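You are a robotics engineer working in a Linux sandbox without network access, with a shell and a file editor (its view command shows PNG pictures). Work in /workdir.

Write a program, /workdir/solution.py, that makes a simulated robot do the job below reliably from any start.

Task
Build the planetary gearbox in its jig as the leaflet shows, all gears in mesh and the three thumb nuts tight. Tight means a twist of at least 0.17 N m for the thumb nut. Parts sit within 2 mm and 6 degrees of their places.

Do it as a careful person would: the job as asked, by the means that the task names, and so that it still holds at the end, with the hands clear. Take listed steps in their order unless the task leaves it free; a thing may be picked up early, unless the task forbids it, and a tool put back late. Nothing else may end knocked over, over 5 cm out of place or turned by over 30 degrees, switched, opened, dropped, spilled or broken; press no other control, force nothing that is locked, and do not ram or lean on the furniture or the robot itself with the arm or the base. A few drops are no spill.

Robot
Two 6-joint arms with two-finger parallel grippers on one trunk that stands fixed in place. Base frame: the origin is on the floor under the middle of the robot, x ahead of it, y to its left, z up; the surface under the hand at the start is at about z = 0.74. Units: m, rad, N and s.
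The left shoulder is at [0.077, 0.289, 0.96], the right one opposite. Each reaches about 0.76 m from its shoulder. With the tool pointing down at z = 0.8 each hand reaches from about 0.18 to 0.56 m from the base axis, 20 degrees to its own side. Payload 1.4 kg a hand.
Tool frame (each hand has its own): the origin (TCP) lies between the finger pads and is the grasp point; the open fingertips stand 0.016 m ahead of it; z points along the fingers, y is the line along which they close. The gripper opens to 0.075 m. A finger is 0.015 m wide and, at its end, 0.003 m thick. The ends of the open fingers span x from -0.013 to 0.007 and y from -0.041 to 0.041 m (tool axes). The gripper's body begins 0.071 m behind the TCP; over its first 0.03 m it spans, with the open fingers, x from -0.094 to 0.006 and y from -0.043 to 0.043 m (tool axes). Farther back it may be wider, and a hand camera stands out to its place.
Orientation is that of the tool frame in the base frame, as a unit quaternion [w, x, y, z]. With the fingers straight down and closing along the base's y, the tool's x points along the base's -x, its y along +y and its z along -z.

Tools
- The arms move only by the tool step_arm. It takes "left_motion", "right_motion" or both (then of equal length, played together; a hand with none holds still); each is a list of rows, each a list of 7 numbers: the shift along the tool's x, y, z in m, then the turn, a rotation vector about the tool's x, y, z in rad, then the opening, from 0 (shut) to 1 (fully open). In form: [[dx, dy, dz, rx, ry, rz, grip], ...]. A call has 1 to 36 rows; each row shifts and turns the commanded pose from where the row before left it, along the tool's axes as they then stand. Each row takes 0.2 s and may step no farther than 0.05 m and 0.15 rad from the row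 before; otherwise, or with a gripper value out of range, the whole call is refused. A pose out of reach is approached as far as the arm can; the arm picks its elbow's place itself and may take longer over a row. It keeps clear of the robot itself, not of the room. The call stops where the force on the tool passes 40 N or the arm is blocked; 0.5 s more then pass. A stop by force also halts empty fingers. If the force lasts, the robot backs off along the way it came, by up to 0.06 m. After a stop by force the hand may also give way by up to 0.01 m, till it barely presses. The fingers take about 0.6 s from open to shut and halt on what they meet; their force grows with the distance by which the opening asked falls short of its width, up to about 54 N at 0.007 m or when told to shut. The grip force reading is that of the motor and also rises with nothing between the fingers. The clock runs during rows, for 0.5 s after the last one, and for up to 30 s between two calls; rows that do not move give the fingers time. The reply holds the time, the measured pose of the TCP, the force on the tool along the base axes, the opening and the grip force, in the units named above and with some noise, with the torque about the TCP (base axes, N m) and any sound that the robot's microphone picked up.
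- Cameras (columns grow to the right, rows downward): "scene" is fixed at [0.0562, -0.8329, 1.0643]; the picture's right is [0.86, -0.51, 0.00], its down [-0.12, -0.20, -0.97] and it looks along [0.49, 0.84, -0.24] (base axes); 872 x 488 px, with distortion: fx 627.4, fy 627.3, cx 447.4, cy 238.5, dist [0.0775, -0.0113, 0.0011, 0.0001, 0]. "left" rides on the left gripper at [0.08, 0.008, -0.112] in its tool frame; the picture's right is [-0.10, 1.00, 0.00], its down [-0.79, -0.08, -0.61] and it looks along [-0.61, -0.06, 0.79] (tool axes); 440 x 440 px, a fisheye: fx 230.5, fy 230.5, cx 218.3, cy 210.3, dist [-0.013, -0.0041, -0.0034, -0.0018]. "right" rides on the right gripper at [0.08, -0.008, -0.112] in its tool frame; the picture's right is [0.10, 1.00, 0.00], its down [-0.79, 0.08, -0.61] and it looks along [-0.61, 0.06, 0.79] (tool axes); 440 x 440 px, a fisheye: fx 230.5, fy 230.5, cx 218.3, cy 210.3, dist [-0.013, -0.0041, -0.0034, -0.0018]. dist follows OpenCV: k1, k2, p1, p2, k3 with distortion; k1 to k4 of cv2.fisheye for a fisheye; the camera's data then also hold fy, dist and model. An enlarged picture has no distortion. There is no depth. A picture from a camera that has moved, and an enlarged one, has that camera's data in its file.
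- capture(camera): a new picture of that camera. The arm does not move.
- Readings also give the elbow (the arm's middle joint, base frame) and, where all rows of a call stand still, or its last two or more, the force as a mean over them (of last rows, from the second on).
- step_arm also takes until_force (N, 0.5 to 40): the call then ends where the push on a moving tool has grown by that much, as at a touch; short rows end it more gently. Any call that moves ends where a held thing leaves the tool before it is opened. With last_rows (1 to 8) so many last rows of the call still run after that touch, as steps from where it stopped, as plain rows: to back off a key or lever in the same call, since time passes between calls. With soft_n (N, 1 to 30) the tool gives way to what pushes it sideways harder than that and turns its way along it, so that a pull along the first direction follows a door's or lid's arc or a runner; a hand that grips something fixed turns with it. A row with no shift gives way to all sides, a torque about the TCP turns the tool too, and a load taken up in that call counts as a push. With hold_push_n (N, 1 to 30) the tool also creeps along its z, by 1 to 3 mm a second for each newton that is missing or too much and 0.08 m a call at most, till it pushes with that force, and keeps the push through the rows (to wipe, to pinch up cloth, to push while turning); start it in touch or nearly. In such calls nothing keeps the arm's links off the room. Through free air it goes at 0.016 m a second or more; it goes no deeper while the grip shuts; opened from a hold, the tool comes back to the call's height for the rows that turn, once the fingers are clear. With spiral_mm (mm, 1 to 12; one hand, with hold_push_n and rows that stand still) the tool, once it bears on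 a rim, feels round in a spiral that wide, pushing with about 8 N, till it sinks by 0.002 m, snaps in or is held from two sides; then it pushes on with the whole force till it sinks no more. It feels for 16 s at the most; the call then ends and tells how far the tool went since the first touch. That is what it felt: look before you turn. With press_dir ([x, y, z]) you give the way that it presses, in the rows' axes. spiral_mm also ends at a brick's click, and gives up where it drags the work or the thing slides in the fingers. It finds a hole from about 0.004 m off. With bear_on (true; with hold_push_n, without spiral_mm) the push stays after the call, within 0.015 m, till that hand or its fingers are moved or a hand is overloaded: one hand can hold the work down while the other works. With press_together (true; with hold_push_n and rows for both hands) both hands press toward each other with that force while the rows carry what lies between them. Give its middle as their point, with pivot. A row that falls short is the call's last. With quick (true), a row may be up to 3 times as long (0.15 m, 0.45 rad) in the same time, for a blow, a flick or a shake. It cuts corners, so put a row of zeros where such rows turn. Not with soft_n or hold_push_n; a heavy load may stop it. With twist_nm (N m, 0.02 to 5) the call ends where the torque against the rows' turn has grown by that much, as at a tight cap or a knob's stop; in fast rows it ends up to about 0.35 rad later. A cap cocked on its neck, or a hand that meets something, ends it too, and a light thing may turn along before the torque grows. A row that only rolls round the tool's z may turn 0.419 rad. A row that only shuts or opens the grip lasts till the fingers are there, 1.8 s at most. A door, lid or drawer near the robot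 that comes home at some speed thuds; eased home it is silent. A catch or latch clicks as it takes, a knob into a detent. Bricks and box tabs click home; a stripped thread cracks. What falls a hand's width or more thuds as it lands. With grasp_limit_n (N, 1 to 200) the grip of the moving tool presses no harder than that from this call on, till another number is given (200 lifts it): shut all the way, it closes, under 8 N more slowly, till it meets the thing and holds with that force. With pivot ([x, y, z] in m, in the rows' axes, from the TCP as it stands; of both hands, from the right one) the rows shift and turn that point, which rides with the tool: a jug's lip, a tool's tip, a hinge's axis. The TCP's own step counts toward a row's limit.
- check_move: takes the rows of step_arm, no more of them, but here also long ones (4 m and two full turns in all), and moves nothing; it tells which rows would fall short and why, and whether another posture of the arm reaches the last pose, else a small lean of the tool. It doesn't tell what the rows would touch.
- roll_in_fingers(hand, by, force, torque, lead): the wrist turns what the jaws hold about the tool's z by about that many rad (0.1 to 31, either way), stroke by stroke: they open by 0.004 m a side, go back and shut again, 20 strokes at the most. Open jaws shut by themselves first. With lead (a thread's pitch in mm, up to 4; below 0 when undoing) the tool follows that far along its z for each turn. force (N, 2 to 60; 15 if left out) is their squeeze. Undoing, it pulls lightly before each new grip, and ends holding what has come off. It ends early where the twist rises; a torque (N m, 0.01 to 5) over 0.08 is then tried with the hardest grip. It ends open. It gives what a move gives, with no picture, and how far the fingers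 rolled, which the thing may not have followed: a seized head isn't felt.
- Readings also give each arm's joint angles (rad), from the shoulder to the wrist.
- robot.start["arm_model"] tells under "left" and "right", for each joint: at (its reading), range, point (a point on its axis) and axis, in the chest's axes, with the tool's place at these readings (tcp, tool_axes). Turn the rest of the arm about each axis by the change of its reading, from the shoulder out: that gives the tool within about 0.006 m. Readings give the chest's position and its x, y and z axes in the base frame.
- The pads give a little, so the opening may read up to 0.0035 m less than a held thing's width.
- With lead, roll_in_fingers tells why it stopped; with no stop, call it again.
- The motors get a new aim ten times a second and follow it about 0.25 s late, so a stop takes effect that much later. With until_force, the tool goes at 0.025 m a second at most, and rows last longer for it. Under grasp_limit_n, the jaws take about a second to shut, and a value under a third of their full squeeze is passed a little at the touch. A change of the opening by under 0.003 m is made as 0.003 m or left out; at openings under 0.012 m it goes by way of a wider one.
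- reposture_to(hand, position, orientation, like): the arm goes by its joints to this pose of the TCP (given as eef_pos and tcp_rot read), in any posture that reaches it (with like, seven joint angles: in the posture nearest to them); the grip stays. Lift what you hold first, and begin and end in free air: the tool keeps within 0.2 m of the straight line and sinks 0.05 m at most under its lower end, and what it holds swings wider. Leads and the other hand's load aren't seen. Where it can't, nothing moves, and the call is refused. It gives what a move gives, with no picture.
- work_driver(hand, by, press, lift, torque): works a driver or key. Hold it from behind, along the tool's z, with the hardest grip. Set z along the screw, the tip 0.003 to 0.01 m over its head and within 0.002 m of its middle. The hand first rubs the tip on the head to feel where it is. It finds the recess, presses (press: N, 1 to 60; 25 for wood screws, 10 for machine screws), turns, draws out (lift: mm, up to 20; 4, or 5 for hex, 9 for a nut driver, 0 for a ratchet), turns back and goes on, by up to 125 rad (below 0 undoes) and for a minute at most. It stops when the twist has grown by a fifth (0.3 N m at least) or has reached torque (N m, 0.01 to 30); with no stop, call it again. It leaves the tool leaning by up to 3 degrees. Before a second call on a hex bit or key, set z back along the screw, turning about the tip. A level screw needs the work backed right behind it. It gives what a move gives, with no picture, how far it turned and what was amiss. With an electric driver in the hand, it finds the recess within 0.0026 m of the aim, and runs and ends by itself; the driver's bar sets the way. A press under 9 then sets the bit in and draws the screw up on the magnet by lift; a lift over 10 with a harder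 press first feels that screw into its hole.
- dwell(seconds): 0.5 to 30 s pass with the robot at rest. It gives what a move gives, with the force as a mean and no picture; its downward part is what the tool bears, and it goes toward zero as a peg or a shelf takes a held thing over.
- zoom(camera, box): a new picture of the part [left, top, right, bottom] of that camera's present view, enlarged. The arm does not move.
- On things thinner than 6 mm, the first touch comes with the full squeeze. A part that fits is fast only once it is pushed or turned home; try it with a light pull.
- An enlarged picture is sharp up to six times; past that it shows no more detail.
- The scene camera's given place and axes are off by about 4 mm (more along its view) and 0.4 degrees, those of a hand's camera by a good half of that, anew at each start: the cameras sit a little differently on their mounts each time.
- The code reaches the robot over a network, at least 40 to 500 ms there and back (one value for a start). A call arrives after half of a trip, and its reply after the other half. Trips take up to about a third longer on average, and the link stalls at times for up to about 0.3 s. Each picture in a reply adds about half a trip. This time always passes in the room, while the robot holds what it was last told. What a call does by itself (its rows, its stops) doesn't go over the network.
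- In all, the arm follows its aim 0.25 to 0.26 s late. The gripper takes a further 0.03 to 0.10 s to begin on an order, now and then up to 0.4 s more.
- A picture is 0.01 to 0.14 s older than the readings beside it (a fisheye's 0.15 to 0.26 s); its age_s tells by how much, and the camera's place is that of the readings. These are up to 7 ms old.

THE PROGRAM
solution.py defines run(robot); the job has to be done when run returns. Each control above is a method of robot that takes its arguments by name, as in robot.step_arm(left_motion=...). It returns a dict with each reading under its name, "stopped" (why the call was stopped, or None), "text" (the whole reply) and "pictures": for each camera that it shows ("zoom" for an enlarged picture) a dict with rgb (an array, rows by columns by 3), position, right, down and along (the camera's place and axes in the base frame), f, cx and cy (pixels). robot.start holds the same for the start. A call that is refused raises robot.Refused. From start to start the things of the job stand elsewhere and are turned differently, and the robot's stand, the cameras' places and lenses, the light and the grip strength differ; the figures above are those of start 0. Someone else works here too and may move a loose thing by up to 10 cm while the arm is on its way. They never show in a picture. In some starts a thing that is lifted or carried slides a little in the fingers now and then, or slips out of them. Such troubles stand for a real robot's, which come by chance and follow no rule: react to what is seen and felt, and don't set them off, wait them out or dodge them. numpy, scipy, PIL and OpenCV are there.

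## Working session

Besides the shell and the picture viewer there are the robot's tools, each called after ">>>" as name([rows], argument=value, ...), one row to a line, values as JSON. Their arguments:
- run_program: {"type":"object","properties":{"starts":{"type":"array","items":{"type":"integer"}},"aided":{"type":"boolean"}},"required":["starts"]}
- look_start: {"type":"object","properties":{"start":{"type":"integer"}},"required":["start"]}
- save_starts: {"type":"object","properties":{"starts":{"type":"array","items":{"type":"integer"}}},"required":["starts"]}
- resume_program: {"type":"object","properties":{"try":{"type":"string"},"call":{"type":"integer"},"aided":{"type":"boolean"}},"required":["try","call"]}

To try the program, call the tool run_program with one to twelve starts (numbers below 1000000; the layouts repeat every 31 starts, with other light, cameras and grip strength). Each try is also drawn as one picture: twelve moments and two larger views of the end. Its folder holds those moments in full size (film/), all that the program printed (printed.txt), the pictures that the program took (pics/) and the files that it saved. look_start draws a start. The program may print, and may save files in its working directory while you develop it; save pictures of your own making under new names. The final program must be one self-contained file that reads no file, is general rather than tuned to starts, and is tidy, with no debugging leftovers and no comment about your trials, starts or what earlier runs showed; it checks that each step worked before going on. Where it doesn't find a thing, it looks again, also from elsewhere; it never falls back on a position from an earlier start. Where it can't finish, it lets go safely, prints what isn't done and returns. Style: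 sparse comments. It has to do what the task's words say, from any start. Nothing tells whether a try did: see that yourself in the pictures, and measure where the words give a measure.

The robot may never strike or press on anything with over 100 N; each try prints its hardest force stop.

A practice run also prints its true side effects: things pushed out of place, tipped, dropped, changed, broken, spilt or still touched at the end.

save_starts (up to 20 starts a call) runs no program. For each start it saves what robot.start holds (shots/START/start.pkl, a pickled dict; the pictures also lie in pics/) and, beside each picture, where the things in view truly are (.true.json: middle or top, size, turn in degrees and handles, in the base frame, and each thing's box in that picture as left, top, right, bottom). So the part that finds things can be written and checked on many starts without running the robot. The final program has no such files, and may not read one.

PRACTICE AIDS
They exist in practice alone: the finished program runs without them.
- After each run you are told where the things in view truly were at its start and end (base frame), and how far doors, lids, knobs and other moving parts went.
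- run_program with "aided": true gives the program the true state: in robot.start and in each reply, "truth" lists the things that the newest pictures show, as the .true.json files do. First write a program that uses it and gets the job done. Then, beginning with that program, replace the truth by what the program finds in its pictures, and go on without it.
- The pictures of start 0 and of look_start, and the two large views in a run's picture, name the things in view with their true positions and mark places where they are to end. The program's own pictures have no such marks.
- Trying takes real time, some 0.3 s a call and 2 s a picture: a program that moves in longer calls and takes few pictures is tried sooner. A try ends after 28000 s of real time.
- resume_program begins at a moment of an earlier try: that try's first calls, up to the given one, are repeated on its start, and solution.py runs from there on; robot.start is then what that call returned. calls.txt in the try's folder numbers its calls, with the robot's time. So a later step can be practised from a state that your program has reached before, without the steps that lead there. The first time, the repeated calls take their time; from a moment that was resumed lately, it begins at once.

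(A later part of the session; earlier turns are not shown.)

```bash
cd /workdir; cat src/f_space.py src/g_bench.py
```

```text
# ---------------------------------------------------------------- free space and grasps

def hand_points():
    """Points on the shut hand, which way each moves as it opens, and which belong to the fingertips."""
    fingers = Mesh(finger_solids(0.02))
    tips, rest = fingers.surface(2.2 * MM), fingers.surface(7 * MM)
    tips, rest = tips[tips[:, 2] > -6 * MM], rest[rest[:, 2] <= -6 * MM]
    body = np.vstack([PALM.surface(16 * MM), CAMERA_POD.surface(13 * MM)])
    sway = np.r_[np.sign(tips[:, 1]), np.sign(rest[:, 1]), np.zeros(len(body))][:, None] * EY / 2
    zone = np.repeat([0, 1, 2], [len(tips), len(rest), len(body)])
    return (np.vstack([tips, rest, body]) - sway * 0.02).astype(np.float32), sway.astype(np.float32), zone


HAND_POINTS, HAND_SWAY, HAND_ZONE = hand_points()


def disc(radius):
    return cv2.getStructuringElement(cv2.MORPH_ELLIPSE, (2 * radius + 1,) * 2)


class Relief:
    """The height of everything on the table, in cells of 1 mm, grown for the tips, the fingers and the hand."""
    CORNER = np.array([0.0, -0.8], np.float32)

    def __init__(self, ground, clouds):
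        self.heights = ground.copy()
        for points in clouds:
            np.maximum.at(self.heights, self.cells(points), points[:, 2].astype(np.float32))
        near = cv2.dilate(self.heights, disc(2))
        middle = cv2.dilate(near, disc(2))
        self.layers = np.stack([near + 0.7 * MM, middle + 2 * MM, cv2.dilate(middle, np.ones((13, 13))) + 6 * MM])

    @classmethod
    def cells(cls, points):
        index = ((points[..., :2] - cls.CORNER) / MM + 0.5).astype(int)
        return index[..., 0].clip(0, 999), index[..., 1].clip(0, 1599)

    def clearance(self, Ts, points, zones):
        """For each pose: how high the lowest of the points is above what lies under it."""
        found = []
        for chunk in np.array_split(Ts.astype(np.float32), len(Ts) // 150 + 1):
            P = points @ chunk[:, :3, :3].swapaxes(1, 2) + chunk[:, None, :3, 3]
            found.append((P[..., 2] - self.layers[(zones, *self.cells(P))]).min(1))
        return np.concatenate(found)

    def hand_clearance(self, Ts, widths):
        widths, room = np.broadcast_to(widths, len(Ts)), np.zeros(len(Ts))
        for width in np.unique(widths):
            room[widths == width] = self.clearance(Ts[widths == width], HAND_POINTS + HAND_SWAY * np.float32(width), HAND_ZONE)
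        return room


def pad_points():
    x, z = np.meshgrid(np.arange(-20, 6.6, 0.5), np.arange(0, 16.1, 0.5))
    on = (x >= np.interp(z, [f[0] for f in FINGER], [f[1] for f in FINGER])) & (np.hypot(x - 1.6, z - 16) < 14)
    return np.c_[x[on], 0 * x[on], z[on]] * MM


class Grasps:
    """All ways to hold a kind of part, short of its symmetries: the tool's poses in its axes, widths and costs."""

    def __init__(self, kind):
        pad, found = pad_points(), []
        corner = kind.cloud.min(0) - 4 * MM
        filled = np.zeros(((kind.cloud.max(0) - corner) / MM).astype(int) + 6, bool)
        filled[tuple(np.round((kind.cloud - corner) / MM).astype(int).T)] = True
        farthest = 91 if kind.flips else 175
        for grip, pitch in itertools.product(kind.grips, np.arange(-farthest, farthest + 1, 7) * DEG):
            R, tall = pointing(grip.angle - 90 * DEG, pitch), grip.high - grip.low
            touch = pad @ R.T
            depths = {min(depth * MM, tall - 2 * MM) for depth in (12, 8, 5.5, 4)}
            depths = depths if tall > 7 * MM else {tall - 1.2 * MM, tall, tall + 2.5 * MM}
            if abs(pitch) < 65 * DEG:
                lifts = [grip.high - depth - touch[:, 2].min() for depth in depths]
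            elif abs(pitch) > 115 * DEG:
                lifts = [grip.low + depth - touch[:, 2].max() for depth in depths]
            else:
                lifts = [(grip.low + grip.high) / 2 - touch[:, 2].mean()]
            for lift in lifts:
                on = (touch[:, 2] + lift < grip.high) & (touch[:, 2] + lift > grip.low)
                area = on.sum() / 4
                if area > 15:
                    T = pose(R, np.r_[grip.at - touch[on, :2].mean(0), lift])
                    P = np.vstack([apply(T, HAND_POINTS + HAND_SWAY * (grip.width + gap * MM)) for gap in (3.5, 10)])
                    index = np.round((P - corner) / MM).astype(int)
                    if not filled[tuple(index[((index >= 0) & (index < filled.shape)).all(1)].T)].any():
                        found.append((T, grip.width, grip.cost + 60 / area))
        self.T, self.width, self.cost = map(np.array, zip(*found))
        alone = Relief(np.full((1000, 1600), -1, np.float32), [kind.cloud + 0.5 * EX])
        self.lifts_off = alone.hand_clearance(shift(0.5) @ self.T, self.width + 8 * MM) > 0


def grasps_of(kind):
    kind.grasps = kind.grasps or Grasps(kind)
    return kind.grasps


def posture_cost(arm, Ts):
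    """What speaks against working at these poses; inf where the arm cannot."""
    slack = np.minimum(arm.slack(Ts), arm.slack(raised(Ts, 0.06)))
    lean = np.arccos(np.clip(-Ts[..., 2, 2], -1, 1))
    return np.where(slack > 0.08, 0.25 / np.maximum(slack, 0.08) + (lean / (40 * DEG)) ** 2, np.inf)


# ---------------------------------------------------------------- the bench: what is where, and moving over it

FIXTURE = np.vstack([BASE.surface(1.5 * MM), STANDS.surface(1.5 * MM)])


def levelled(T, height):
    return pose(about(EZ, yaw_of(T)), (*T[:2, 3], height))


class Bench:
    def __init__(self, robot):
        self.robot = robot
        self.arms = [Arm(robot, 'left'), Arm(robot, 'right')]
        self.jig = shift(0.52, 0, PLATE)
        self.loose, self.built, self.clutter = [], [], []
        self.busy = None
        self.lay_ground()

    def other(self, arm):
        return self.arms[arm is self.arms[0]]

    def lay_ground(self):
        x, y = np.meshgrid(np.arange(1000, dtype=np.float32) * MM, np.arange(1600, dtype=np.float32) * MM - 0.8, indexing='ij')
        self.laid, back = self.jig, inv(self.jig).astype(np.float32)
        u, v = (back[k, 0] * x + back[k, 1] * y + back[k, 3] for k in (0, 1))
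        self.ground = np.where((np.abs(u) < BOARD_SIZE[0]) & (np.abs(v) < BOARD_SIZE[1]), BOARD, TABLE).astype(np.float32)
        leaflet = (u > 0.16) & (np.abs(v) < 0.31)
        self.ground[leaflet] = np.minimum(TABLE + (u[leaflet] - 0.16) * 1.9, 1.01)
        self.ground[u < TABLE_EDGE - 0.01] = TABLE - 0.05
        self.ground[x < 0.14] = 0.93
        self.ground[x < 0.08] = 1.3

    def relief(self, without=None, extra=()):
        clouds = [apply(self.jig, FIXTURE)] + self.clutter
        clouds += [apply(p.T, p.kind.cloud) for p in [*self.loose, *extra]]
        clouds += [apply(self.jig @ p.T, p.kind.cloud) for p in self.built if p is not without]
        return Relief(self.ground, clouds)

    def clear(self, arm, Ts, relief):
        """How high the hand and its load stay above everything at these poses."""
        room = relief.hand_clearance(Ts, arm.opening if arm.load is None else arm.width)
        if arm.load:
            points = apply(arm.in_hand, arm.load.kind.cloud[::15])
            room = np.minimum(room, relief.clearance(Ts, points, np.full(len(points), 2)))
        return room

    def lookout(self, arm):
        """The pose from which an idle hand watches the jig."""
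        R = pointing(55 * DEG * arm.side, 48 * DEG)
        return pose(R, apply(self.jig, EZ * 0.03) - R @ (arm.mount[:3, 3] + 0.46 * unit(np.array([-0.21, 0, 1]))))

    def leaves_room(self, arm, T):
        """Whether a hand at T stays clear of the other one at its lookout."""
        post = self.lookout(self.other(arm))
        ahead = unit(post[:3, 2] * (1, 1, 0))
        return (apply(T, HAND_POINTS) @ ahead).min() > (apply(post, HAND_POINTS) @ ahead).max() + 0.03

    def travel(self, arm, T, relief=None):
        """Gets the other arm out of the way and goes to T."""
        relief, other = relief or self.relief(), self.other(arm)
        if norm((other.pose - other.home)[:3, 3]) > 0.03:
            room = self.leaves_room(arm, arm.goal) and self.leaves_room(arm, T)
            self.park(other, self.lookout(other) if room else other.home, relief)
        self.busy = arm
        self.cross(arm, T, relief)

    def cross(self, arm, T, relief):
        """Rises, crosses over and comes down to T."""
        here = arm.goal
        tight = self.clear(arm, raised(np.array([here, T]), 0.02), relief)
        for level in np.arange(min(here[2, 3], T[2, 3]), 1.1, 0.015):
            ends = [raised(P, max(0, level - P[2, 3])) for P in (here, T)]
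            start, end = (arm.joints_for(P) for P in ends)
            way = np.array([arm.true_pose(start + (end - start) * s) for s in np.linspace(0, 1, 25)])
            apart = norm(between(way[:, None], np.array([here, T])) * (1, 1, 0, 0.15, 0.15, 0.15))
            if (self.clear(arm, way, relief) > np.minimum((tight + apart).min(1), 0.014)).all():
                break
        sinks = ends[1][2, 3] > T[2, 3]
        if ends[0][2, 3] > here[2, 3] + 2 * MM:
            arm.line(ends[0], 0.03, wait=False)
        arm.swing(ends[1], wait=not sinks)
        if sinks:
            arm.line(T, 0.025)
        if arm.stopped:
            raise Trouble('the %s arm was stopped on its way' % arm.name)
        arm.resync(1 if norm(between(arm.aim, arm.read)[:3]) > 4 * MM else 0.3)

    def park(self, arm, T, relief=None):
        if norm(between(arm.pose, T) / leeway(30, 10, 10)) > 1:
            self.cross(arm, T, relief or self.relief())

    def viewpoints(self, arm, point, distance, relief, leans=(0,), margin=0.02):
        """Poses from which the camera sees the point clear of the fingers, with their costs."""
        facing = np.arctan2(*(point - arm.shoulder)[1::-1])
        grid = np.array(list(itertools.product(np.arange(-100, 101, 20), np.arange(-14, 50, 7), leans))) * DEG
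        R = pointing(facing + grid[:, 0], grid[:, 1]) @ about(EX, grid[:, 2])
        Ts = pose(R, point - R @ (arm.mount[:3, 3] + distance * unit(np.array([-0.14, 0, 1]))))
        Ts = Ts[arm.slack(Ts) > 0.1]
        if len(Ts):
            Ts = Ts[relief.hand_clearance(Ts, SPAN) > margin]
        sight = unit((Ts @ arm.mount)[:, :3, 3] - point)
        return Ts, sight, 0.1 / arm.slack(Ts) + 3 * (1 - sight[:, 2])

    def view_of(self, point, distance, radius, unlike=(), arms=None):
        """Goes to a good place to see the point from, unlike the given views, and looks."""
        relief, options = self.relief(), []
        for arm in arms or self.arms:
            for farther in (0, 0.05, 0.12):
                Ts, sight, cost = self.viewpoints(arm, point, distance + farther, relief)
                for view in unlike:
                    cost += 4 * np.exp(-(1 - sight @ unit(view.T[:3, 3] - point)) / 0.08)
                cost += farther * 15 + norm(between(Ts, arm.pose) * (2, 2, 2, 0.3, 0.3, 0.3))
                options += [(c, arm, T) for c, T in zip(cost, Ts)]
        if not options:
            raise Trouble('no place to look from')
        _, arm, T = min(options, key=lambda o: o[0])
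        arm.opening = SPAN
        self.travel(arm, T, relief)
        return arm, arm.look(point, radius)

    # the jig

    def hidden(self, view, arm, without=(), base=False):
        """The depth of whatever may stand in front of a thing in this view."""
        bodies = [(p.mesh, self.jig @ p.T) for p in self.built if p not in without] + [(BASE, self.jig)] * base
        if arm.load and arm.load not in without:
            bodies.append((arm.load.mesh, arm.pose @ arm.in_hand))
        return np.minimum(view.hand, cv2.erode(depth_of(view.cover(bodies)), np.ones((3, 3))))

    def fit_jig(self, arm, view, starts, reach):
        cover, maps = self.hidden(view, arm), edge_maps(view, 2.5)
        found = sorted((c for T in starts for c in slides(view, BASE, T, maps, reach, 3, cover)), key=lambda c: -c[0])
        fits = [fit([view], BASE, T, leeway(20, 5, 5), (14, 10, 6, 3), [cover]) for _, T in found[:4]]
        return max(fits, key=lambda f: f.score, default=Fit(self.jig))

    def track_jig(self, arm, view):
        """The jig's pose in a view, given that it stands level and near where it was; None if it does not show."""
        cover, maps, known = self.hidden(view, arm), edge_maps(view, 2.5), levelled(self.jig, PLATE)
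        for reach, turns in ((18, [0]), (90, [-4, 0, 4])):
            starts = [known] + [T for a in turns for _, T in slides(view, BASE, known @ spin(a * DEG), maps, reach, 3, cover, 2)]
            sights = [T[:3, 3] - view.T[:3, 3] for T in starts]
            starts = [shift(*sight * (PLATE - T[2, 3]) / sight[2]) @ T for T, sight in zip(starts, sights)]
            fits = [fit([view], BASE, T, leeway(6, 0.5, 1.5, 2.5), (12, 8, 5, 3), [cover]) for T in starts]
            best = max(fits, key=lambda f: f.score - 4 * norm((f.T - known)[:3, 3]))
            if best.score > 0.42:
                return best.T
        return None

    def locate(self, arm):
        """Sees where the jig is from this arm's posture; False if it does not show."""
        seen = self.track_jig(arm, arm.look(apply(self.jig, EZ * 0.012), 0.085))
        if seen is not None:
            self.jig = seen
        if norm((self.jig - self.laid)[:2, 3]) > 8 * MM:
            self.lay_ground()
        return seen is not None

    def observe(self, arm):
        """Locates the jig and gives the other hand's view of it, tied to that, or None."""
        self.locate(arm)
        other = self.other(arm)
        if other.load or not self.leaves_room(arm, arm.pose):
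            return None
        self.park(other, self.lookout(other))
        side = other.look(apply(self.jig, EZ * 0.025), 0.095)
        own = side.hand
        side.hand = np.minimum(own, arm.outline(side, arm.pose))
        seen = self.track_jig(arm, side)
        if seen is None:
            return None
        side.T = self.jig @ inv(seen) @ side.T
        side.hand = np.minimum(own, arm.outline(side, arm.pose))
        return side

    def note_jig(self, arm, view, T):
        arm.sightings.append((arm.joints, inv(view.T) @ T))
        self.jig = calibrate(self.arms, self.jig)

    def find_jig(self, arm):
        for k, y in enumerate((0, -0.1, 0.1, -0.2, 0.2)):
            middle = np.array([0.52, y - 0.03, PLATE])
            arm.opening = SPAN
            arm.swing(pose(pointing(0.6 * arm.side, 0.25), (0.41, middle[1] - 0.08 * arm.side, 0.99)))
            view = arm.look(middle, 0.2)
            turns = np.arange(-8, 9, 4) if k == 0 else np.arange(-45, 45, 5)
            starts = [pose(about(EZ, a * DEG), middle + (dx, dy, 0)) for a in turns for dx in (-0.06, 0.06) for dy in (-0.07, 0.07)]
            found = self.fit_jig(arm, view, starts, 60)
            found = max((fit([view], BASE, found.T @ spin(a * 90 * DEG), leeway(5, 2, 2), (6, 3), [view.hand]) for a in range(4)),
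                        key=lambda f: f.score)
            if found.score > 0.5:
                self.jig = found.T
                self.note_jig(arm, view, found.T)
                return True
        return False

    def learn_arm(self, arm):
        """Looks at the jig in many postures, which tells where the arm's readings are off."""
        self.park(self.other(arm), self.other(arm).home)
        if not self.find_jig(arm):
            return False
        self.lay_ground()
        relief = self.relief()
        Ts = np.concatenate([self.viewpoints(arm, self.jig[:3, 3], d, relief, (-15, 0, 15), 0.06)[0] for d in (0.25, 0.31)])
        Ts = Ts[(Ts[:, 2, 2] < -0.75) & (arm.slack(Ts) > 0.2)]
        joints, chosen = arm.joints_for(Ts), [arm.joints]
        for _ in range(8):
            chosen.append(joints[np.argmax(norm(joints[:, None] - np.array(chosen)).min(1))])
        chosen, fingers_seen = chosen[1:], False
        while chosen:
            q = chosen.pop(int(np.argmin(norm(np.array(chosen) - arm.joints))))
            arm.opening = SPAN if fingers_seen else 0.045
            self.cross(arm, arm.true_pose(q), relief)
            if not fingers_seen:
                fingers_seen = arm.find_fingers(arm.look(apply(arm.pose, EZ * -0.004), 0.05))
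            view = arm.look(self.jig[:3, 3], 0.125)
            found = self.fit_jig(arm, view, [self.jig @ spin(a * DEG) for a in (-3, 0, 3)], 48)
            if found.score > 0.5:
                self.note_jig(arm, view, found.T)
        return len(arm.sightings) > 3 and fingers_seen
```

```bash
cd /workdir; cat src/h_scout.py src/i_handle.py
```

```text
# ---------------------------------------------------------------- searching the table

DOWN = np.diag([1.0, -1, -1])
SEARCH_ORDER = (RING, SPIDER, OUTPUT_CARRIER, CRANK, INPUT_SUN, MIDDLE_SUN, PLANET, BEARING, MIDDLE_CARRIER, NUT)
DRAB = (MIDDLE_CARRIER, NUT)


def convincing(kind, found, expected):
    if expected:
        return found.score > 0.32 and found.colour > 0.08 and found.merit > 0.46
    if kind is NUT:
        return found.count > 60 and found.score > (0.38 if found.contrasts[-1] > 0.35 else 0.5)
    if found.score > 0.3 and found.colour > 0.5 and found.count > 60 and kind not in DRAB:
        return True
    return found.score > 0.4 and found.colour > 0.1 and found.merit > 0.6


class Scout(Bench):
    def lacking(self, kind):
        return KIT[kind] - sum(p.kind is kind for p in self.loose + self.built + [a.load for a in self.arms if a.load])

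    def rested(self, kind, T, view):
        """Slides a part along the line of sight toward the board or the table, if it seems to lie on them."""
        sight = apply(T, kind.mesh.middle) - view.T[:3, 3]
        way = np.linspace(-0.025, 0.025, 41)[:, None] * sight
        points = apply(T, kind.cloud[::7]) + way[:, None]
        u, v, _ = np.moveaxis(apply(inv(self.jig), points), -1, 0)
        inland = np.minimum(BOARD_SIZE[0] - np.abs(u), BOARD_SIZE[1] - np.abs(v)) - 2 * MM
        gaps = np.minimum(points[..., 2] - TABLE, np.maximum(points[..., 2] - BOARD, -inland)).min(1)
        if gaps[0] < 0 or gaps[-1] > 0 or norm((T - self.jig)[:2, 3]) < 0.06 or kind in (MIDDLE_CARRIER, SPIDER):
            return T
        return shift(*way[np.argmin(np.abs(gaps))] / (1 + (0.2 / sight[2]) ** 2)) @ T

    def identify(self, arm, view, kind, middle, reach, starts=(), sought=None):
        """The fit of such a part about there, other than the known ones, or None if nothing is enough like it."""
        known = [(p.middle, 0.012) for p in self.loose if p.kind is kind and p is not sought]
        known += [(apply(self.jig, p.middle), 0.022 if kind is NUT else 0.012) for p in self.built if p.kind is kind]
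        cover = self.hidden(view, arm, base=True)
        for found in match(view, kind, guesses(view, kind, middle, reach) + list(starts), cover):
            if all(norm(apply(found.T, kind.mesh.middle) - other) > apart for other, apart in known):
                expected = any(alike(kind, found.T, T, 0.01, 14 * DEG) for T in starts)
                found.T = self.rested(kind, found.T, view)
                low = apply(found.T, kind.mesh.points)[:, 2].min()
                return found if convincing(kind, found, expected) and TABLE - 0.012 < low < PLATE + 0.07 else None

    def scan(self, middle, unlike, keen):
        """Looks at a patch of the table and takes a closer look at whatever has the colour of a missing part."""
        arm, view = self.view_of(middle, 0.33, 0.145, unlike)
        top = view.turned(DOWN, middle, MM, 165)
        distance = top.T[2, 3] - middle[2]
        jig = top.cover([(BASE, self.jig)] + [(p.mesh, self.jig @ p.T) for p in self.built])
        levels = np.maximum(top.T[2, 3] - depth_of(jig) + 0.006, middle[2])
        spots = top.on_level(np.dstack(np.meshgrid(np.arange(top.w), np.arange(top.h))), levels[..., None])
        u, v, _ = np.moveaxis(apply(inv(self.jig), spots), -1, 0)
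        heap = np.maximum(colour_map(top, 'teal', distance), colour_map(top, 'yellow', distance)) > 0.3
        heap = cv2.morphologyEx((heap & (top.hand > distance) & (np.abs(v) > 0.36)).astype(np.uint8), cv2.MORPH_OPEN, disc(20))
        self.clutter.append(spots[heap > 0][::3] + (0, 0, 0.07))
        free = (top.hand > distance) & (u > TABLE_EDGE) & (u < 0.165) & (np.abs(v) < 0.52) & (cv2.dilate(heap, disc(40)) == 0)

        def apart_from(cover, rim):
            return cv2.dilate((cover > 0).astype(np.uint8), disc(rim)) == 0

        free &= apart_from(top.cover([(p.mesh, p.T) for p in self.loose]), 5)
        fixture = top.cover([(STANDS, self.jig)]) + jig * ((levels < PLATE + 0.004) | (not keen))
        for kind in SEARCH_ORDER:
            if self.lacking(kind) < 1:
                continue
            colour, size = colour_map(top, kind.colour, distance), kind.mesh.radius
            if kind is NUT:
                colour = cv2.morphologyEx(cv2.morphologyEx(colour, cv2.MORPH_CLOSE, disc(5)), cv2.MORPH_OPEN, disc(7))
            alike_in_jig = top.cover([(p.mesh, self.jig @ p.T) for p in self.built if p.kind.colour == kind.colour])
            colour = colour * apart_from(alike_in_jig + fixture * (kind in DRAB), 3)
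            least = {NUT: 0.25 if keen else 0.6, PLANET: 0.08, BEARING: 0.08}.get(kind, 0.25)
            for _ in range(8):
                colour *= free
                amount = cv2.blur(colour, (15, 15)) * (colour > 0)
                if self.lacking(kind) < 1 or amount.max() < least:
                    break
                seed = spot = spots[np.unravel_index(amount.argmax(), amount.shape)]
                for _ in range(6):
                    weights = colour * (norm(spots - spot) < size * 1.1)
                    spot = np.tensordot(weights, spots, 2) / weights.sum()
                colour[(norm(spots - seed) < 0.011) | (norm(spots - spot) < size)] = 0
                found = self.identify(arm, arm.look(spot, size * 1.3 + 0.012), kind, spot, size * 0.6 + 0.005)
                if found:
                    self.loose.append(Part(kind, found.T))
                    free &= apart_from(top.draw(kind.mesh, found.T), 5)
        return view

    def survey(self, kinds, near=None):
        """Searches until no part of these kinds is missing: first near a point, then all over, then from other sides."""
        def tiles(columns):
            return [apply(self.jig, np.array([u, v, BOARD + 0.006 - PLATE]))
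                    for k, v in enumerate(columns) for u in (-0.11, 0.08)[::(-1) ** k]]

        first, second = tiles((-0.33, -0.11, 0.11, 0.33)), tiles((-0.42, -0.21, 0, 0.21, 0.42))
        if near is not None:
            near = np.r_[near[:2], BOARD + 0.006]
            first, second = ([near] + sorted(group, key=lambda p: norm(p - near)) for group in (first, second))
        seen = []
        for k, middle in enumerate(first + second + first + second):
            if all(self.lacking(kind) < 1 for kind in kinds):
                return
            try:
                unlike = [view for at, view in seen if norm(at - middle) < 0.01]
                seen.append((middle, self.scan(middle, unlike, k >= len(first) or (k == 0 and near is not None))))
            except Trouble:
                continue


# ---------------------------------------------------------------- picking up and setting down

PICK_GAP, RELEASE_GAP = 10 * MM, 7 * MM
SQUEEZE = 45
EMPTY = 1.2 * MM      # the fingers hold nothing below this opening


def nearest_twin(kind, T, like):
    """Of the poses that look the same as T, the one turned most like another."""
    twins = T @ kind.symmetries
    return twins[np.argmax(np.einsum('kij,ij->k', twins[:, :3, :3], like[:3, :3]))]


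def tilt_cost(kind, Ts):
    """What speaks against letting go of a part at these poses; if it cannot stand, it had best lie on its side."""
    tilt = tilt_of(Ts)
    tilt = np.minimum(tilt, np.pi - tilt) if kind.flips else tilt
    return np.where(tilt < kind.steady, 4 * (tilt / kind.steady) ** 2, 12 + np.abs(tilt - 85 * DEG) / (10 * DEG))


class Handler(Scout):
    def __init__(self, robot):
        super().__init__(robot)
        self.mislaid, self.misses, self.laid_down, self.daring = None, [], [], 0.0

    def lose(self, part, where, around=0.0):
        """Forgets where a part is, and those around it, so that they are looked for again."""
        for arm in self.arms:
            arm.load = None if arm.load is part else arm.load
        lost = [part] + [p for p in self.loose if norm(p.middle - where) < around]
        self.loose, self.built = ([p for p in parts if p not in lost] for parts in (self.loose, self.built))
        self.mislaid = {p.kind for p in lost}, where
        raise Trouble('the %s is not where it was thought to be' % part.kind.name)

    def reach_costs(self, arm, Ts, widths, relief):
        """What speaks against closing the fingers at these poses."""
        cost = posture_cost(arm, Ts) + (arm is not self.busy)
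        ok = np.isfinite(cost)
        room = relief.hand_clearance(Ts[ok], np.broadcast_to(widths, ok.shape)[ok] + PICK_GAP)
        cost[ok] += np.where(room > -self.daring, 1 / (1 + room.clip(0) / MM) - room.clip(max=0) / MM, np.inf)
        for T in self.misses:
            cost[ok] += 3 * (norm(between(Ts[ok], T) / leeway(8, 20, 20)) < 1)
        return cost

    def check_load(self, arm, side=None):
        """Sees how the part sits in the fingers."""
        part, kind, mesh = arm.load, arm.load.kind, arm.load.mesh
        middle = apply(arm.pose @ arm.in_hand, mesh.middle)
        if arm.width < EMPTY:
            self.lose(part, middle)
        view = arm.look(middle, mesh.radius * 1.15 + 0.004)
        T, cover = view.tool @ arm.in_hand, self.hidden(view, arm, [part], base=True)
        starts = [T] + [S for _, S in slides(view, mesh, T, edge_maps(view, 3), 45, 3, cover, 2)]
        best = match(view, kind, starts, cover)[0]
        if best.score < 0.4:
            view = arm.look(middle, mesh.radius * 1.4 + 0.01)
            starts = [best.T] + guesses(view, kind, middle, mesh.radius * 0.7, (0, 10))
            best = match(view, kind, starts, self.hidden(view, arm, [part], base=True))[0]
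        if best.score > 0.3:
            arm.in_hand = inv(view.tool) @ nearest_twin(kind, self.placed(arm, view, side, part, best.T), T)

    def placed(self, arm, view, side, part, T):
        """The pose of a part that the hand's camera shows at T, bettered by the other hand's view if there is one."""
        return ranged(view, side, part.mesh, T, self.hidden(side, arm, [part], base=True)) if side else T

    def pick(self, arm, part, hold, width):
        """Takes a part with the tool at the pose hold in its axes; False if it lies otherwise than planned."""
        kind, relief, T = part.kind, self.relief(), part.T @ hold
        arm.opening = min(width + PICK_GAP + 0.02, SPAN)
        self.travel(arm, raised(T, 0.026 + max(0, -relief.hand_clearance(T[None], arm.opening)[0] - 0.01)), relief)
        view = arm.look(part.middle, kind.mesh.radius * 1.2 + 0.008)
        found = self.identify(arm, view, kind, part.middle, kind.mesh.radius * 0.4 + 0.004, [part.T], part)
        if not found:
            self.lose(part, part.middle)
        expected, part.T = part.T, nearest_twin(kind, found.T, part.T)
        if kind is BEARING:
            part.T = part.T @ spin(-yaw_of(inv(expected) @ part.T))
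        T, sunk = part.T @ hold, max(0.0, expected[2, 3] - part.T[2, 3])
        room = self.relief().hand_clearance(np.array([T, raised(T, sunk)]), width + PICK_GAP).max()
        if not alike(kind, part.T, expected, 0.012, 12 * DEG) or arm.slack(T) < 0.02 or room < -1.5 * MM - self.daring:
            return False
        arm.opening = width + PICK_GAP
        arm.line(raised(T, 0.017))
        arm.settle(raised(T, 0.017), 1.8 * MM, 6 * MM)
        if arm.lower(T) < 3.5 * MM + self.daring:
            arm.settle(T, 2 * MM, 1.5 * MM, 1)
            arm.grip(0, SQUEEZE)
            if arm.width > EMPTY:
                self.loose.remove(part)
                arm.load, arm.in_hand, self.daring = part, inv(arm.pose) @ part.T, 0.0
                arm.line(raised(arm.goal, 0.024), 0.012, wait=False)
                return True
            arm.grip(width + PICK_GAP)
        arm.line(raised(T, 0.03))
        self.misses.append(T)
        self.lose(part, part.middle, 0.1)

    def release(self, arm):
        arm.load.T = arm.pose @ arm.in_hand
        arm.load = None
        arm.grip(arm.width + RELEASE_GAP + 2 * MM, wait=False)
        arm.line(raised(arm.goal, 0.032), 0.01)

    def free_spots(self, radius, relief):
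        """Level places with nothing on them, the handiest first."""
        flat = cv2.dilate(relief.heights, np.ones((int(radius / MM) * 2 + 1,) * 2)) - cv2.erode(self.ground, np.ones((int(radius / MM) * 2 - 19,) * 2))
        grid = np.array(list(itertools.product(np.arange(-0.19, 0.13, 0.01), np.arange(-0.33, 0.331, 0.01), [0])))
        spots = apply(self.jig, grid[grid[:, 0] > radius + TABLE_EDGE])
        spots = spots[flat[Relief.cells(spots)] < 1 * MM]
        spots[:, 2] = self.ground[Relief.cells(spots)]
        chosen = []
        for spot in sorted(spots, key=lambda p: norm((p - (0.43, 0, BOARD)) * (1, 0.3, 5))):
            if len(chosen) < 14 and all(norm(spot - other) > 0.04 for other in chosen):
                chosen.append(spot)
        return np.array(chosen).reshape(-1, 3)

    def set_down(self, arm, bother=lambda part: 0):
        """Puts the load on a free spot, as upright as the hand can get it, and so that it is the least bother later."""
        part, kind, relief = arm.load, arm.load.kind, self.relief()
        self.cross(arm, raised(arm.goal, max(0.0, 0.012 - self.clear(arm, arm.goal[None], relief)[0])), relief)
        self.check_load(arm)
        spots = self.free_spots(kind.mesh.radius + 0.018, relief)
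        spots = spots if len(spots) else self.free_spots(kind.mesh.radius * 0.8 + 0.004, relief)
        headings, pitches = np.meshgrid(np.arange(-180, 180, 20) * DEG, np.arange(-55, 66, 4) * DEG)
        R = pointing(headings.ravel(), pitches.ravel()) @ arm.in_hand[:3, :3]
        centred = -R @ kind.mesh.middle
        centred[:, 2] = 0.5 * MM - (kind.mesh.points @ R[:, 2].T).min(0)
        poses = pose(R, spots[:, None] + centred)
        Ts = poses @ inv(arm.in_hand)
        cost = 0.4 * posture_cost(arm, Ts) + tilt_cost(kind, poses) + 3 * norm(spots - arm.pose[:3, 3])[:, None] + 0.1 * np.arange(len(spots))[:, None]
        best = np.flatnonzero(np.isfinite(cost))
        best = best[np.argsort(cost.ravel()[best])][:2500]
        poses, Ts = poses.reshape(-1, 4, 4)[best], Ts.reshape(-1, 4, 4)[best]
        drops = np.maximum(-1 * MM - relief.hand_clearance(Ts, arm.width + RELEASE_GAP + 2 * MM), 0)
        cost, tried = cost.ravel()[best] + drops / (0.7 * MM), []
        for k in [k for k in np.argsort(cost) if drops[k] < 0.015][:1000]:
            rest = self.resting(kind, poses[k])
            if not any(alike(kind, rest, other, 0.07, 30 * DEG) for *_, other in tried):
                later = bother(Part(kind, rest)) + 8 * sum(alike(kind, rest, T, 0.03, 25 * DEG) for T in self.laid_down)
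                tried.append((later + 0.5 * cost[k], k, rest))
                if not later or len(tried) == 14:
                    break
        if not tried:
            raise Trouble('there is no room to set the %s down' % kind.name)
        k = min(tried, key=lambda t: t[0])[1]
        self.travel(arm, raised(Ts[k], drops[k] + 0.012), relief)
        self.check_load(arm)
        planned, actual = (apply(P, kind.mesh.points)[:, 2].min() for P in (poses[k], Ts[k] @ arm.in_hand))
        for _ in range(2):
            if arm.lower(raised(Ts[k], planned - actual + drops[k] - 3 * MM), 4) < 6 * MM:
                break
        self.release(arm)
        rest = Part(kind, self.resting(kind, poses[k]))
        self.laid_down.append(rest.T)
        found = self.identify(arm, arm.look(rest.middle, kind.mesh.radius * 1.4 + 0.012), kind, rest.middle, kind.mesh.radius * 0.8, [rest.T])
        if not found:
            self.lose(part, rest.middle)
        self.loose.append(Part(kind, found.T))

    @staticmethod
    def resting(kind, T):
        """Where a part comes to lie that is let go of at T."""
        T, centre, step = kind.upward(T), kind.cloud.mean(0), 3 * DEG
        Rs = about(unit(np.cross(EZ, T[:3, 2]) + 1e-9 * EX), np.arange(61) * step - tilt_of(T)) @ T[:3, :3]
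        heights, k = -((kind.mesh.points - centre) @ Rs[:, 2].T).min(0), round(tilt_of(T) / step)
        for _ in range(8):
            k = max(k - 8, 0) + np.argmin(heights[max(k - 8, 0):k + 9])
        at = np.r_[apply(T, centre)[:2], apply(T, kind.mesh.points)[:, 2].min() + heights[k]]
        return pose(Rs[k], at - Rs[k] @ centre)

    def best_grasp(self, part, onward):
        """The cost, arm, part, hold and width of the best way to pick a part up, given each arm's costs of going on."""
        relief, grasps = self.relief(extra=[part]), grasps_of(part.kind)
        holds = part.kind.symmetries[:, None] @ grasps.T
        costs = np.array([self.reach_costs(arm, part.T @ holds, grasps.width, relief) + grasps.cost + later
                          for arm, later in zip(self.arms, onward)])
        which, twin, k = np.unravel_index(np.argmin(costs), costs.shape)
        return costs[which, twin, k], self.arms[which], part, holds[twin, k], grasps.width[k]

    def righting(self, part):
        """The best way to pick a part up in order to set it down upright."""
        turned_to = pose(pointing(0, np.arange(-36, 49, 4) * DEG))[:, None] @ inv(grasps_of(part.kind).T)
        return self.best_grasp(part, [tilt_cost(part.kind, turned_to).min(0)] * 2)

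    def clutch(self, part):
        """For a part that lies too awkwardly for a proper grasp: the best way to close the pads on it as a whole."""
        R = pointing(np.arange(-180, 180, 10)[:, None] * DEG, np.arange(-14, 57, 7) * DEG).reshape(-1, 3, 3)
        seen = apply(part.T, part.kind.cloud[::5]) @ R
        middles, widths = seen.mean(1) - 8 * MM * EZ, np.ceil(np.ptp(seen[..., 1], axis=1) / (2 * MM)) * 2 * MM
        middles[:, 1] = seen[..., 1].min(1) + widths / 2
        Ts, relief = pose(R, np.einsum('kij,kj->ki', R, middles)), self.relief()
        lifts = np.clip(0.5 * MM - relief.hand_clearance(Ts, widths + PICK_GAP), 0, 8 * MM)
        Ts[:, 2, 3] += lifts
        extra = np.where(widths + PICK_GAP < SPAN, lifts / (2 * MM) + widths / (8 * MM), np.inf)
        costs = np.array([self.reach_costs(arm, Ts, widths, relief) + extra for arm in self.arms])
        which, k = np.unravel_index(np.argmin(costs), costs.shape)
        return costs[which, k], self.arms[which], part, inv(part.T) @ Ts[k], widths[k]

    def rearrange(self, parts, way, *bother):
        """Picks one of the parts up in that way and sets it down better; False if none can be picked up."""
        cost, arm, *how = min(map(way, parts), key=lambda o: o[0])
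        if np.isfinite(cost) and self.pick(arm, *how):
            self.set_down(arm, *bother)
        return np.isfinite(cost)
```

```bash
cd /workdir; cat src/j_build.py
```

```text
# ---------------------------------------------------------------- putting parts in

class Step:
    """A part to put in: its height in the jig, and from there up: its first fit, its free height, its longest fall."""

    def __init__(self, kind, height, entry, drop, free=None, turn=0):
        self.kind, self.height, self.entry, self.drop = kind, height * MM, entry * MM, drop * MM
        self.hover, self.turn = ((free or entry) + 9) * MM, turn * DEG


STEPS = ([Step(BEARING, -6, 6, 3.5), Step(OUTPUT_CARRIER, 2, 20, 8), Step(MIDDLE_SUN, 7.3, 9.5, 4)]
         + [Step(PLANET, 7.25, 13, 6.5)] * 3
         + [Step(RING, 0, 54, 11), Step(MIDDLE_CARRIER, 20.7, 4.6, 1, free=14.6), Step(INPUT_SUN, 25.1, 10.2, 4)]
         + [Step(PLANET, 25.3, 12.8, 6.5)] * 3
         + [Step(RING, 19.3, 34.7, 8.5), Step(SPIDER, 39.1, 18, 4)]
         + [Step(NUT, 50.9, 3.1, 0, turn=-30)] * 3
         + [Step(CRANK, 46.5, 10.6, 3)])
CARRIERS, SUNS = (OUTPUT_CARRIER, MIDDLE_CARRIER), (MIDDLE_SUN, INPUT_SUN)
TOOTH = 30 * DEG
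DIRECT = 14      # the highest cost at which a part is put in without a regrasp


def in_place(kind, T, goal, below, above, tilt=4.5 * DEG):
    off = between(goal, nearest_twin(kind, T, goal))
    return norm(off[:2]) < (6 if kind is PLANET else 2.5) * MM and -below < off[2] < above and norm(off[3:5]) < tilt


def on_stud(T, goal):
    """A nut that may have taken the thread; lifting it would lift the gearbox."""
    off = apply(T, NUT.mesh.middle) - apply(goal, NUT.mesh.middle)
    return norm(off[:2]) < 5 * MM and -12 * MM < off[2] < 6 * MM and tilt_of(T) < 25 * DEG


class Builder(Handler):
    def __init__(self, robot):
        super().__init__(robot)
        self.misplaced = []

    def latest(self, kinds):
        return [p for p in self.built if p.kind in kinds][-1]

    def stage(self):
        """The topmost carrier, and its sun and planets so far, as three lists."""
        firsts = [k for k, p in enumerate(self.built) if p.kind in CARRIERS]
        parts = self.built[firsts[-1]:] if firsts else []
        return [[p for p in parts if p.kind in kinds] for kinds in (CARRIERS, SUNS, [PLANET])]

    def goals(self, step):
        """All poses in the jig's axes at which the step's part belongs, with its teeth ready to mesh."""
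        kind, places = step.kind, [(np.zeros(2), 0.0)]
        if kind is OUTPUT_CARRIER:
            places = [(np.zeros(2), a * DEG) for a in range(0, 120, 10)]
        elif kind in SUNS:
            carrier = self.latest(CARRIERS)
            places = [(carrier.T[:2, 3] / 2, 4 * yaw_of(carrier.T) + a) for a in (0, TOOTH)]
        elif kind is MIDDLE_CARRIER:
            sun = self.latest(SUNS)
            places = [(sun.T[:2, 3] / 2, yaw_of(sun.T) + a * DEG) for a in (0, 60)]
        elif kind is CRANK:
            places = [(np.zeros(2), yaw_of(self.latest(SUNS).T) + a * DEG) for a in range(30, 390, 60)]
        elif kind is NUT:
            places = [(polar(STUD_CIRCLE * MM, a), 0.0) for a in THIRDS]
        elif kind is PLANET:
            carrier, sun = self.latest(CARRIERS), self.latest(SUNS)
            places = [(carrier.T[:2, 3] / 2 + polar(PIN_CIRCLE * MM, a), 2 * a - yaw_of(sun.T) + TOOTH / 2)
                      for a in yaw_of(carrier.T) + THIRDS]
        poses = [pose(about(EZ, a), (*at, step.height)) for at, a in places]
        poses = [T for T in poses if not any(p.kind is kind and norm(p.T[:3, 3] - T[:3, 3]) < 0.012 for p in self.built)]
        return (np.array(poses)[:, None] @ kind.turns).reshape(-1, 4, 4)

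    def place_costs(self, arm, step, goals, holds, widths, relief, spare=0.0):
        """For each goal and hold: the cost of letting go there, and how far above it the hand has to stop."""
        cost, drop = np.zeros((2, len(goals), len(holds)))
        for turn in {0, step.turn}:
            Ts = (self.jig @ goals @ spin(turn))[:, None] @ holds
            cost = np.maximum(cost, 1.5 * posture_cost(arm, Ts))
            ok = np.isfinite(cost)
            room = relief.hand_clearance(Ts[ok], np.broadcast_to(widths, ok.shape)[ok] + RELEASE_GAP)
            drop[ok] = np.maximum(drop[ok], 0.3 * MM - room)
        return cost + np.where(drop <= step.drop + spare, drop / (2.5 * MM), np.inf), drop

    def placing(self, step):
        """For each arm and each way to hold the step's part: the cost of putting it in like that."""
        grasps, relief, goals = grasps_of(step.kind), self.relief(), self.goals(step)
        costs = np.full((2, len(grasps.T)), np.inf)
        for arm, cost in zip(self.arms, costs):
            holds, widths = grasps.T[grasps.lifts_off], grasps.width[grasps.lifts_off]
            cost[grasps.lifts_off] = self.place_costs(arm, step, goals, holds, widths, relief)[0].min(0)
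        return costs

    def choose(self, arm, step, stay=0.0):
        """The goal to take with the part as it is held, and the height above it at which to let go."""
        goals, hold = self.goals(step), inv(arm.in_hand)
        goals = np.concatenate([goals, goals @ step.kind.over]) if step.kind.flips else goals
        cost, drop = self.place_costs(arm, step, goals, hold[None], arm.width + 1.5 * MM, self.relief(), 1.5 * MM)
        k = np.argmin(cost[:, 0] + stay * norm(between(self.jig @ goals @ hold, arm.pose) * (40, 40, 0, 3, 3, 3)))
        if np.isinf(cost[k, 0]):
            raise Trouble('the %s cannot be put in as it is held' % step.kind.name)
        return goals[k], drop[k, 0]

    # seeing how things stand in the jig

    def refit(self, arm, views, part, turns):
        """Corrects a built part's pose, and tells how far it has turned."""
        covers, before = [self.hidden(view, arm, [part], base=True) for view in views], part.T
        fits = [fit(views, part.mesh, self.jig @ part.T @ spin(a * DEG), leeway(1, 0.5, 10, 0.15), (10, 6, 3), covers) for a in turns]
        best = max(fits, key=lambda f: f.score)
        if best.score > 0.33 and best.count > 30:
            part.T = levelled(inv(self.jig) @ best.T, before[2, 3])
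        return wrap(yaw_of(part.T) - yaw_of(before))

    def review(self, arm, side):
        """Sees how the parts of the top stage are turned."""
        carrier, sun, planets = self.stage()
        if not carrier:
            return
        views = [arm.look(apply(self.jig @ carrier[0].T, EZ * 0.013), 0.043)] + [side] * bool(side)
        for part in sun:
            turn = self.refit(arm, views, part, range(-20, 31, 10))
            for planet in planets:
                planet.T = planet.T @ spin(-turn)
        if self.built[-1].kind in (SPIDER, NUT):
            return
        covers = [self.hidden(view, arm, carrier + planets, base=True) for view in views]

        def turned_by(angle):
            return [spin(angle) @ p.T @ spin(angle * (p.kind is PLANET)) for p in carrier + planets]

        def score(angle):
            parts = list(zip(carrier + planets, turned_by(angle)))[-3:]
            return np.mean([fit(views, p.mesh, self.jig @ T, leeway(1, 0.3, 3), (6, 3), covers).score for p, T in parts])

        if score(0) < 0.32:
            for part, T in zip(carrier + planets, turned_by(max(np.arange(-60, 60, 5) * DEG, key=score))):
                part.T = T
        for part in planets:
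            self.refit(arm, views, part, (-8, 0, 8))
        if planets:
            slip = [wrap(np.arctan2(*p.T[1::-1, 3]) - yaw_of(carrier[0].T), THIRDS[1]) for p in planets]
            carrier[0].T = carrier[0].T @ spin(np.mean(slip))
        self.refit(arm, views, carrier[0], (0,) if planets else (-6, 0, 6))

    def confirm(self, arm, step, part, goal):
        """Sees whether a part that was let go of sits in its place."""
        kind, views = part.kind, []
        for _ in range(3):
            if views:
                arm, _ = self.view_of(apply(self.jig @ goal, kind.mesh.middle), 0.17 + kind.mesh.radius, 0.06, views)
            side, middle = self.observe(arm), apply(self.jig @ goal, kind.mesh.middle)
            views.append(arm.look(middle, kind.mesh.radius * 1.25 + 0.008))
            starts = [raised(self.jig @ goal, h * MM) for h in (0, 3.5, 7, 12)]
            found = self.identify(arm, views[-1], kind, middle, kind.mesh.radius * 0.4 + 0.004, starts)
            if found:
                part.T = self.placed(arm, views[-1], side, part, found.T)
                T = nearest_twin(kind, inv(self.jig) @ part.T, goal)
                if on_stud(T, goal) if kind is NUT else in_place(kind, T, goal, 5 * MM, 2 * MM):
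                    part.T = levelled(goal if kind is NUT else T, step.height)
                    self.built.append(part)
                    return True
                if len(views) > 1:
                    self.loose.append(part)
                    self.misplaced.append(part)
                    return False
        self.lose(part, middle)

    # the moves

    def wiggle(self, arm, part_at, radius):
        """Presses lightly and feels round for the way in."""
        large, phase = arm.load.mesh.radius > 0.05, np.arange(1, 17) * np.pi / 4
        size = np.interp(np.arange(1, 17), (0, 2, 13, 16), (0, 1, 1, 0))
        swing = size * np.sin(phase * 0.8) * (1.2 if large else 8) * DEG
        steps = np.c_[polar(size * radius, phase), np.zeros((16, 3)), swing]
        steps[:, :3] += pressing(arm.pose) * (3.5 if large else 5) * MM
        arm.play(arm.forward(arm.joints_for(moved(part_at, steps) @ inv(arm.in_hand))))

    def seat(self, arm, target, radius):
        """Brings the load down to a pose; False if it will not go."""
        T, before = target @ inv(arm.in_hand), np.inf
        for _ in range(4):
            height = arm.lower(T)
            if height < 1.6 * MM or height > before - 1.5 * MM or arm.width < EMPTY:
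                break
            self.wiggle(arm, raised(target, height), radius)
            before = height
        return height < 1.6 * MM and arm.width > EMPTY

    def on_course(self, arm, target):
        """Sees whether the load has come along to a pose, and has not been pushed round in the fingers."""
        self.check_load(arm, self.observe(arm))
        limits = (4.5 * MM, 12 * DEG) if arm.load.kind is NUT else (2.8 * MM,)
        return in_place(arm.load.kind, inv(self.jig) @ arm.pose @ arm.in_hand, target, 6 * MM, *limits)

    def start_thread(self, arm, axis, least):
        """Turns the load onto its stud as far as the arm can go."""
        turns = np.linspace(least, -130 * DEG, 11)
        Ts = shift(*axis) @ spin(turns) @ shift(*-axis) @ arm.goal
        ok = np.isfinite(posture_cost(arm, Ts)) & (self.relief().hand_clearance(Ts, arm.width + 2 * RELEASE_GAP) > 1 * MM)
        ok &= [self.leaves_room(arm, T) for T in Ts]
        arm.press(5 * MM)
        arm.orbit(axis, turns[np.cumprod(ok[1:]).sum()], twist_nm=TWIST_STOP)

    def insert(self, arm, step):
        part = arm.load
        goal, drop = self.choose(arm, step)

        def tool(height):
            return raised(self.jig @ goal @ inv(arm.in_hand), height)

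        self.travel(arm, tool(step.hover))
        for radius in np.array([1.5, 2, 2.5, 3, 3.5]) * MM:
            side = self.observe(arm)
            self.check_load(arm, side)
            self.review(arm, side)
            goal, drop = self.choose(arm, step, 1.0)
            if norm(between(tool(step.hover), arm.pose) / leeway(12, 8, 12)) > 1:
                self.travel(arm, tool(step.hover))
                continue
            inward = shift(*-0.7 * MM * arm.pose[:3, 2] * (1, 1, 0))
            halfway = raised(goal, max(drop, step.entry - 0.011))
            arm.approach(inward @ tool(step.entry))
            self.seat(arm, inward @ self.jig @ halfway, radius)
            if self.on_course(arm, halfway) and (self.seat(arm, raised(self.jig @ goal, drop), radius) or step.turn):
                if step.turn:
                    self.start_thread(arm, (self.jig @ goal)[:3, 3], step.turn)
                self.release(arm)
                return self.confirm(arm, step, part, step.kind.upward(goal))
            arm.line(raised(arm.goal, tool(step.hover)[2, 3] - arm.goal[2, 3]), 0.01)
        raise Trouble('the %s does not go in' % part.kind.name)

    def mesh_error(self):
        """How far the top planets are turned from where the ring's teeth want them."""
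        planets = self.stage()[2]
        middle = np.mean([p.T[:2, 3] for p in planets], 0)
        errors = [yaw_of(p.T) + 2 * np.arctan2(*(p.T[:2, 3] - middle)[::-1]) - TOOTH / 2 for p in planets]
        return np.angle(np.exp(12j * np.array(errors)).sum()) / 12

    def time_gears(self):
        """Turns the sun until the planets are ready for the ring."""
        for turns in range(8):
            arm, _ = self.view_of(apply(self.jig, EZ * 0.025), 0.2, 0.06)
            self.review(arm, self.observe(arm))
            error = self.mesh_error()
            if abs(error) < (6 + turns / 2) * DEG:
                return
            sun = self.jig @ self.latest(SUNS).T
            holds = pose(pointing(np.arange(0, 360, 30)[:, None] * DEG, np.arange(0, 50, 7) * DEG)).reshape(-1, 4, 4)
            Ts = sun @ shift(z=0.025) @ holds @ shift(z=-0.011)
            costs = [posture_cost(a, Ts) + posture_cost(a, moved(Ts, np.r_[np.zeros(5), error])) for a in self.arms]
            which, k = np.unravel_index(np.argmin(costs), np.shape(costs))
            arm = self.arms[which]
            arm.opening = 0.03
            self.travel(arm, raised(Ts[k], 0.015))
            arm.line(Ts[k], 0.006)
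            arm.settle(Ts[k], 1 * MM, 2 * MM)
            arm.grip(0, 12)
            arm.orbit(sun[:3, 3], error, turn=0.04)
            arm.grip(0.03, wait=False)
            arm.line(raised(arm.goal, 0.03))

    def attempt(self, step, limit):
        """One try at a step, from whatever state the last one left; True once the part is in."""
        kind, placing = step.kind, self.placing(step)

        def bother(part):
            if part.kind is not kind or self.best_grasp(part, placing)[0] < limit:
                return 0
            return limit + min(self.righting(part)[0], 50)

        for arm in self.arms:
            if arm.load:
                self.set_down(arm, bother)
        if self.mislaid:
            (lost, where), self.mislaid = self.mislaid, None
            self.survey(lost, where)
        if not any(p.kind is kind for p in self.loose):
            self.survey([kind])
        parts = [p for p in self.loose if p.kind is kind]
        if not parts:
            raise Trouble('the %s is not to be found' % kind.name)
        for part, goal in itertools.product(parts, self.goals(step)):
            if part not in self.misplaced and alike(kind, inv(self.jig) @ part.T, goal, 0.012, 25 * DEG):
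                self.loose.remove(part)
                return self.confirm(self.view_of(part.middle, 0.17 + kind.mesh.radius, 0.06)[0], step, part, goal)
        if kind is RING and all(norm((p.T - self.jig)[:2, 3]) > 0.08 for p in parts):
            self.time_gears()
        placing = self.placing(step)
        cost, arm, *how = min((self.best_grasp(part, placing) for part in parts), key=lambda o: o[0])
        if cost >= limit and self.rearrange(parts, self.righting, bother):
            return False
        if np.isfinite(cost):
            return self.pick(arm, *how) and self.insert(arm, step)
        beside = [p for p in self.loose if p not in parts and norm(p.middle - parts[0].middle) < p.mesh.radius + 0.045]
        if not (beside and self.rearrange(beside, self.righting) or self.rearrange(parts, self.clutch, bother)):
            self.daring = min(self.daring + 2 * MM, 8 * MM)
            self.lose(parts[0], parts[0].middle)
        return False

    def put_in(self, step):
        reason, self.laid_down = 'the %s cannot be got hold of the right way' % step.kind.name, []
        for tries in range(20):
            try:
                if self.attempt(step, DIRECT + tries):
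                    return
            except (Trouble, ValueError) as trouble:
                reason = str(trouble)
        raise Defeat(reason)
```

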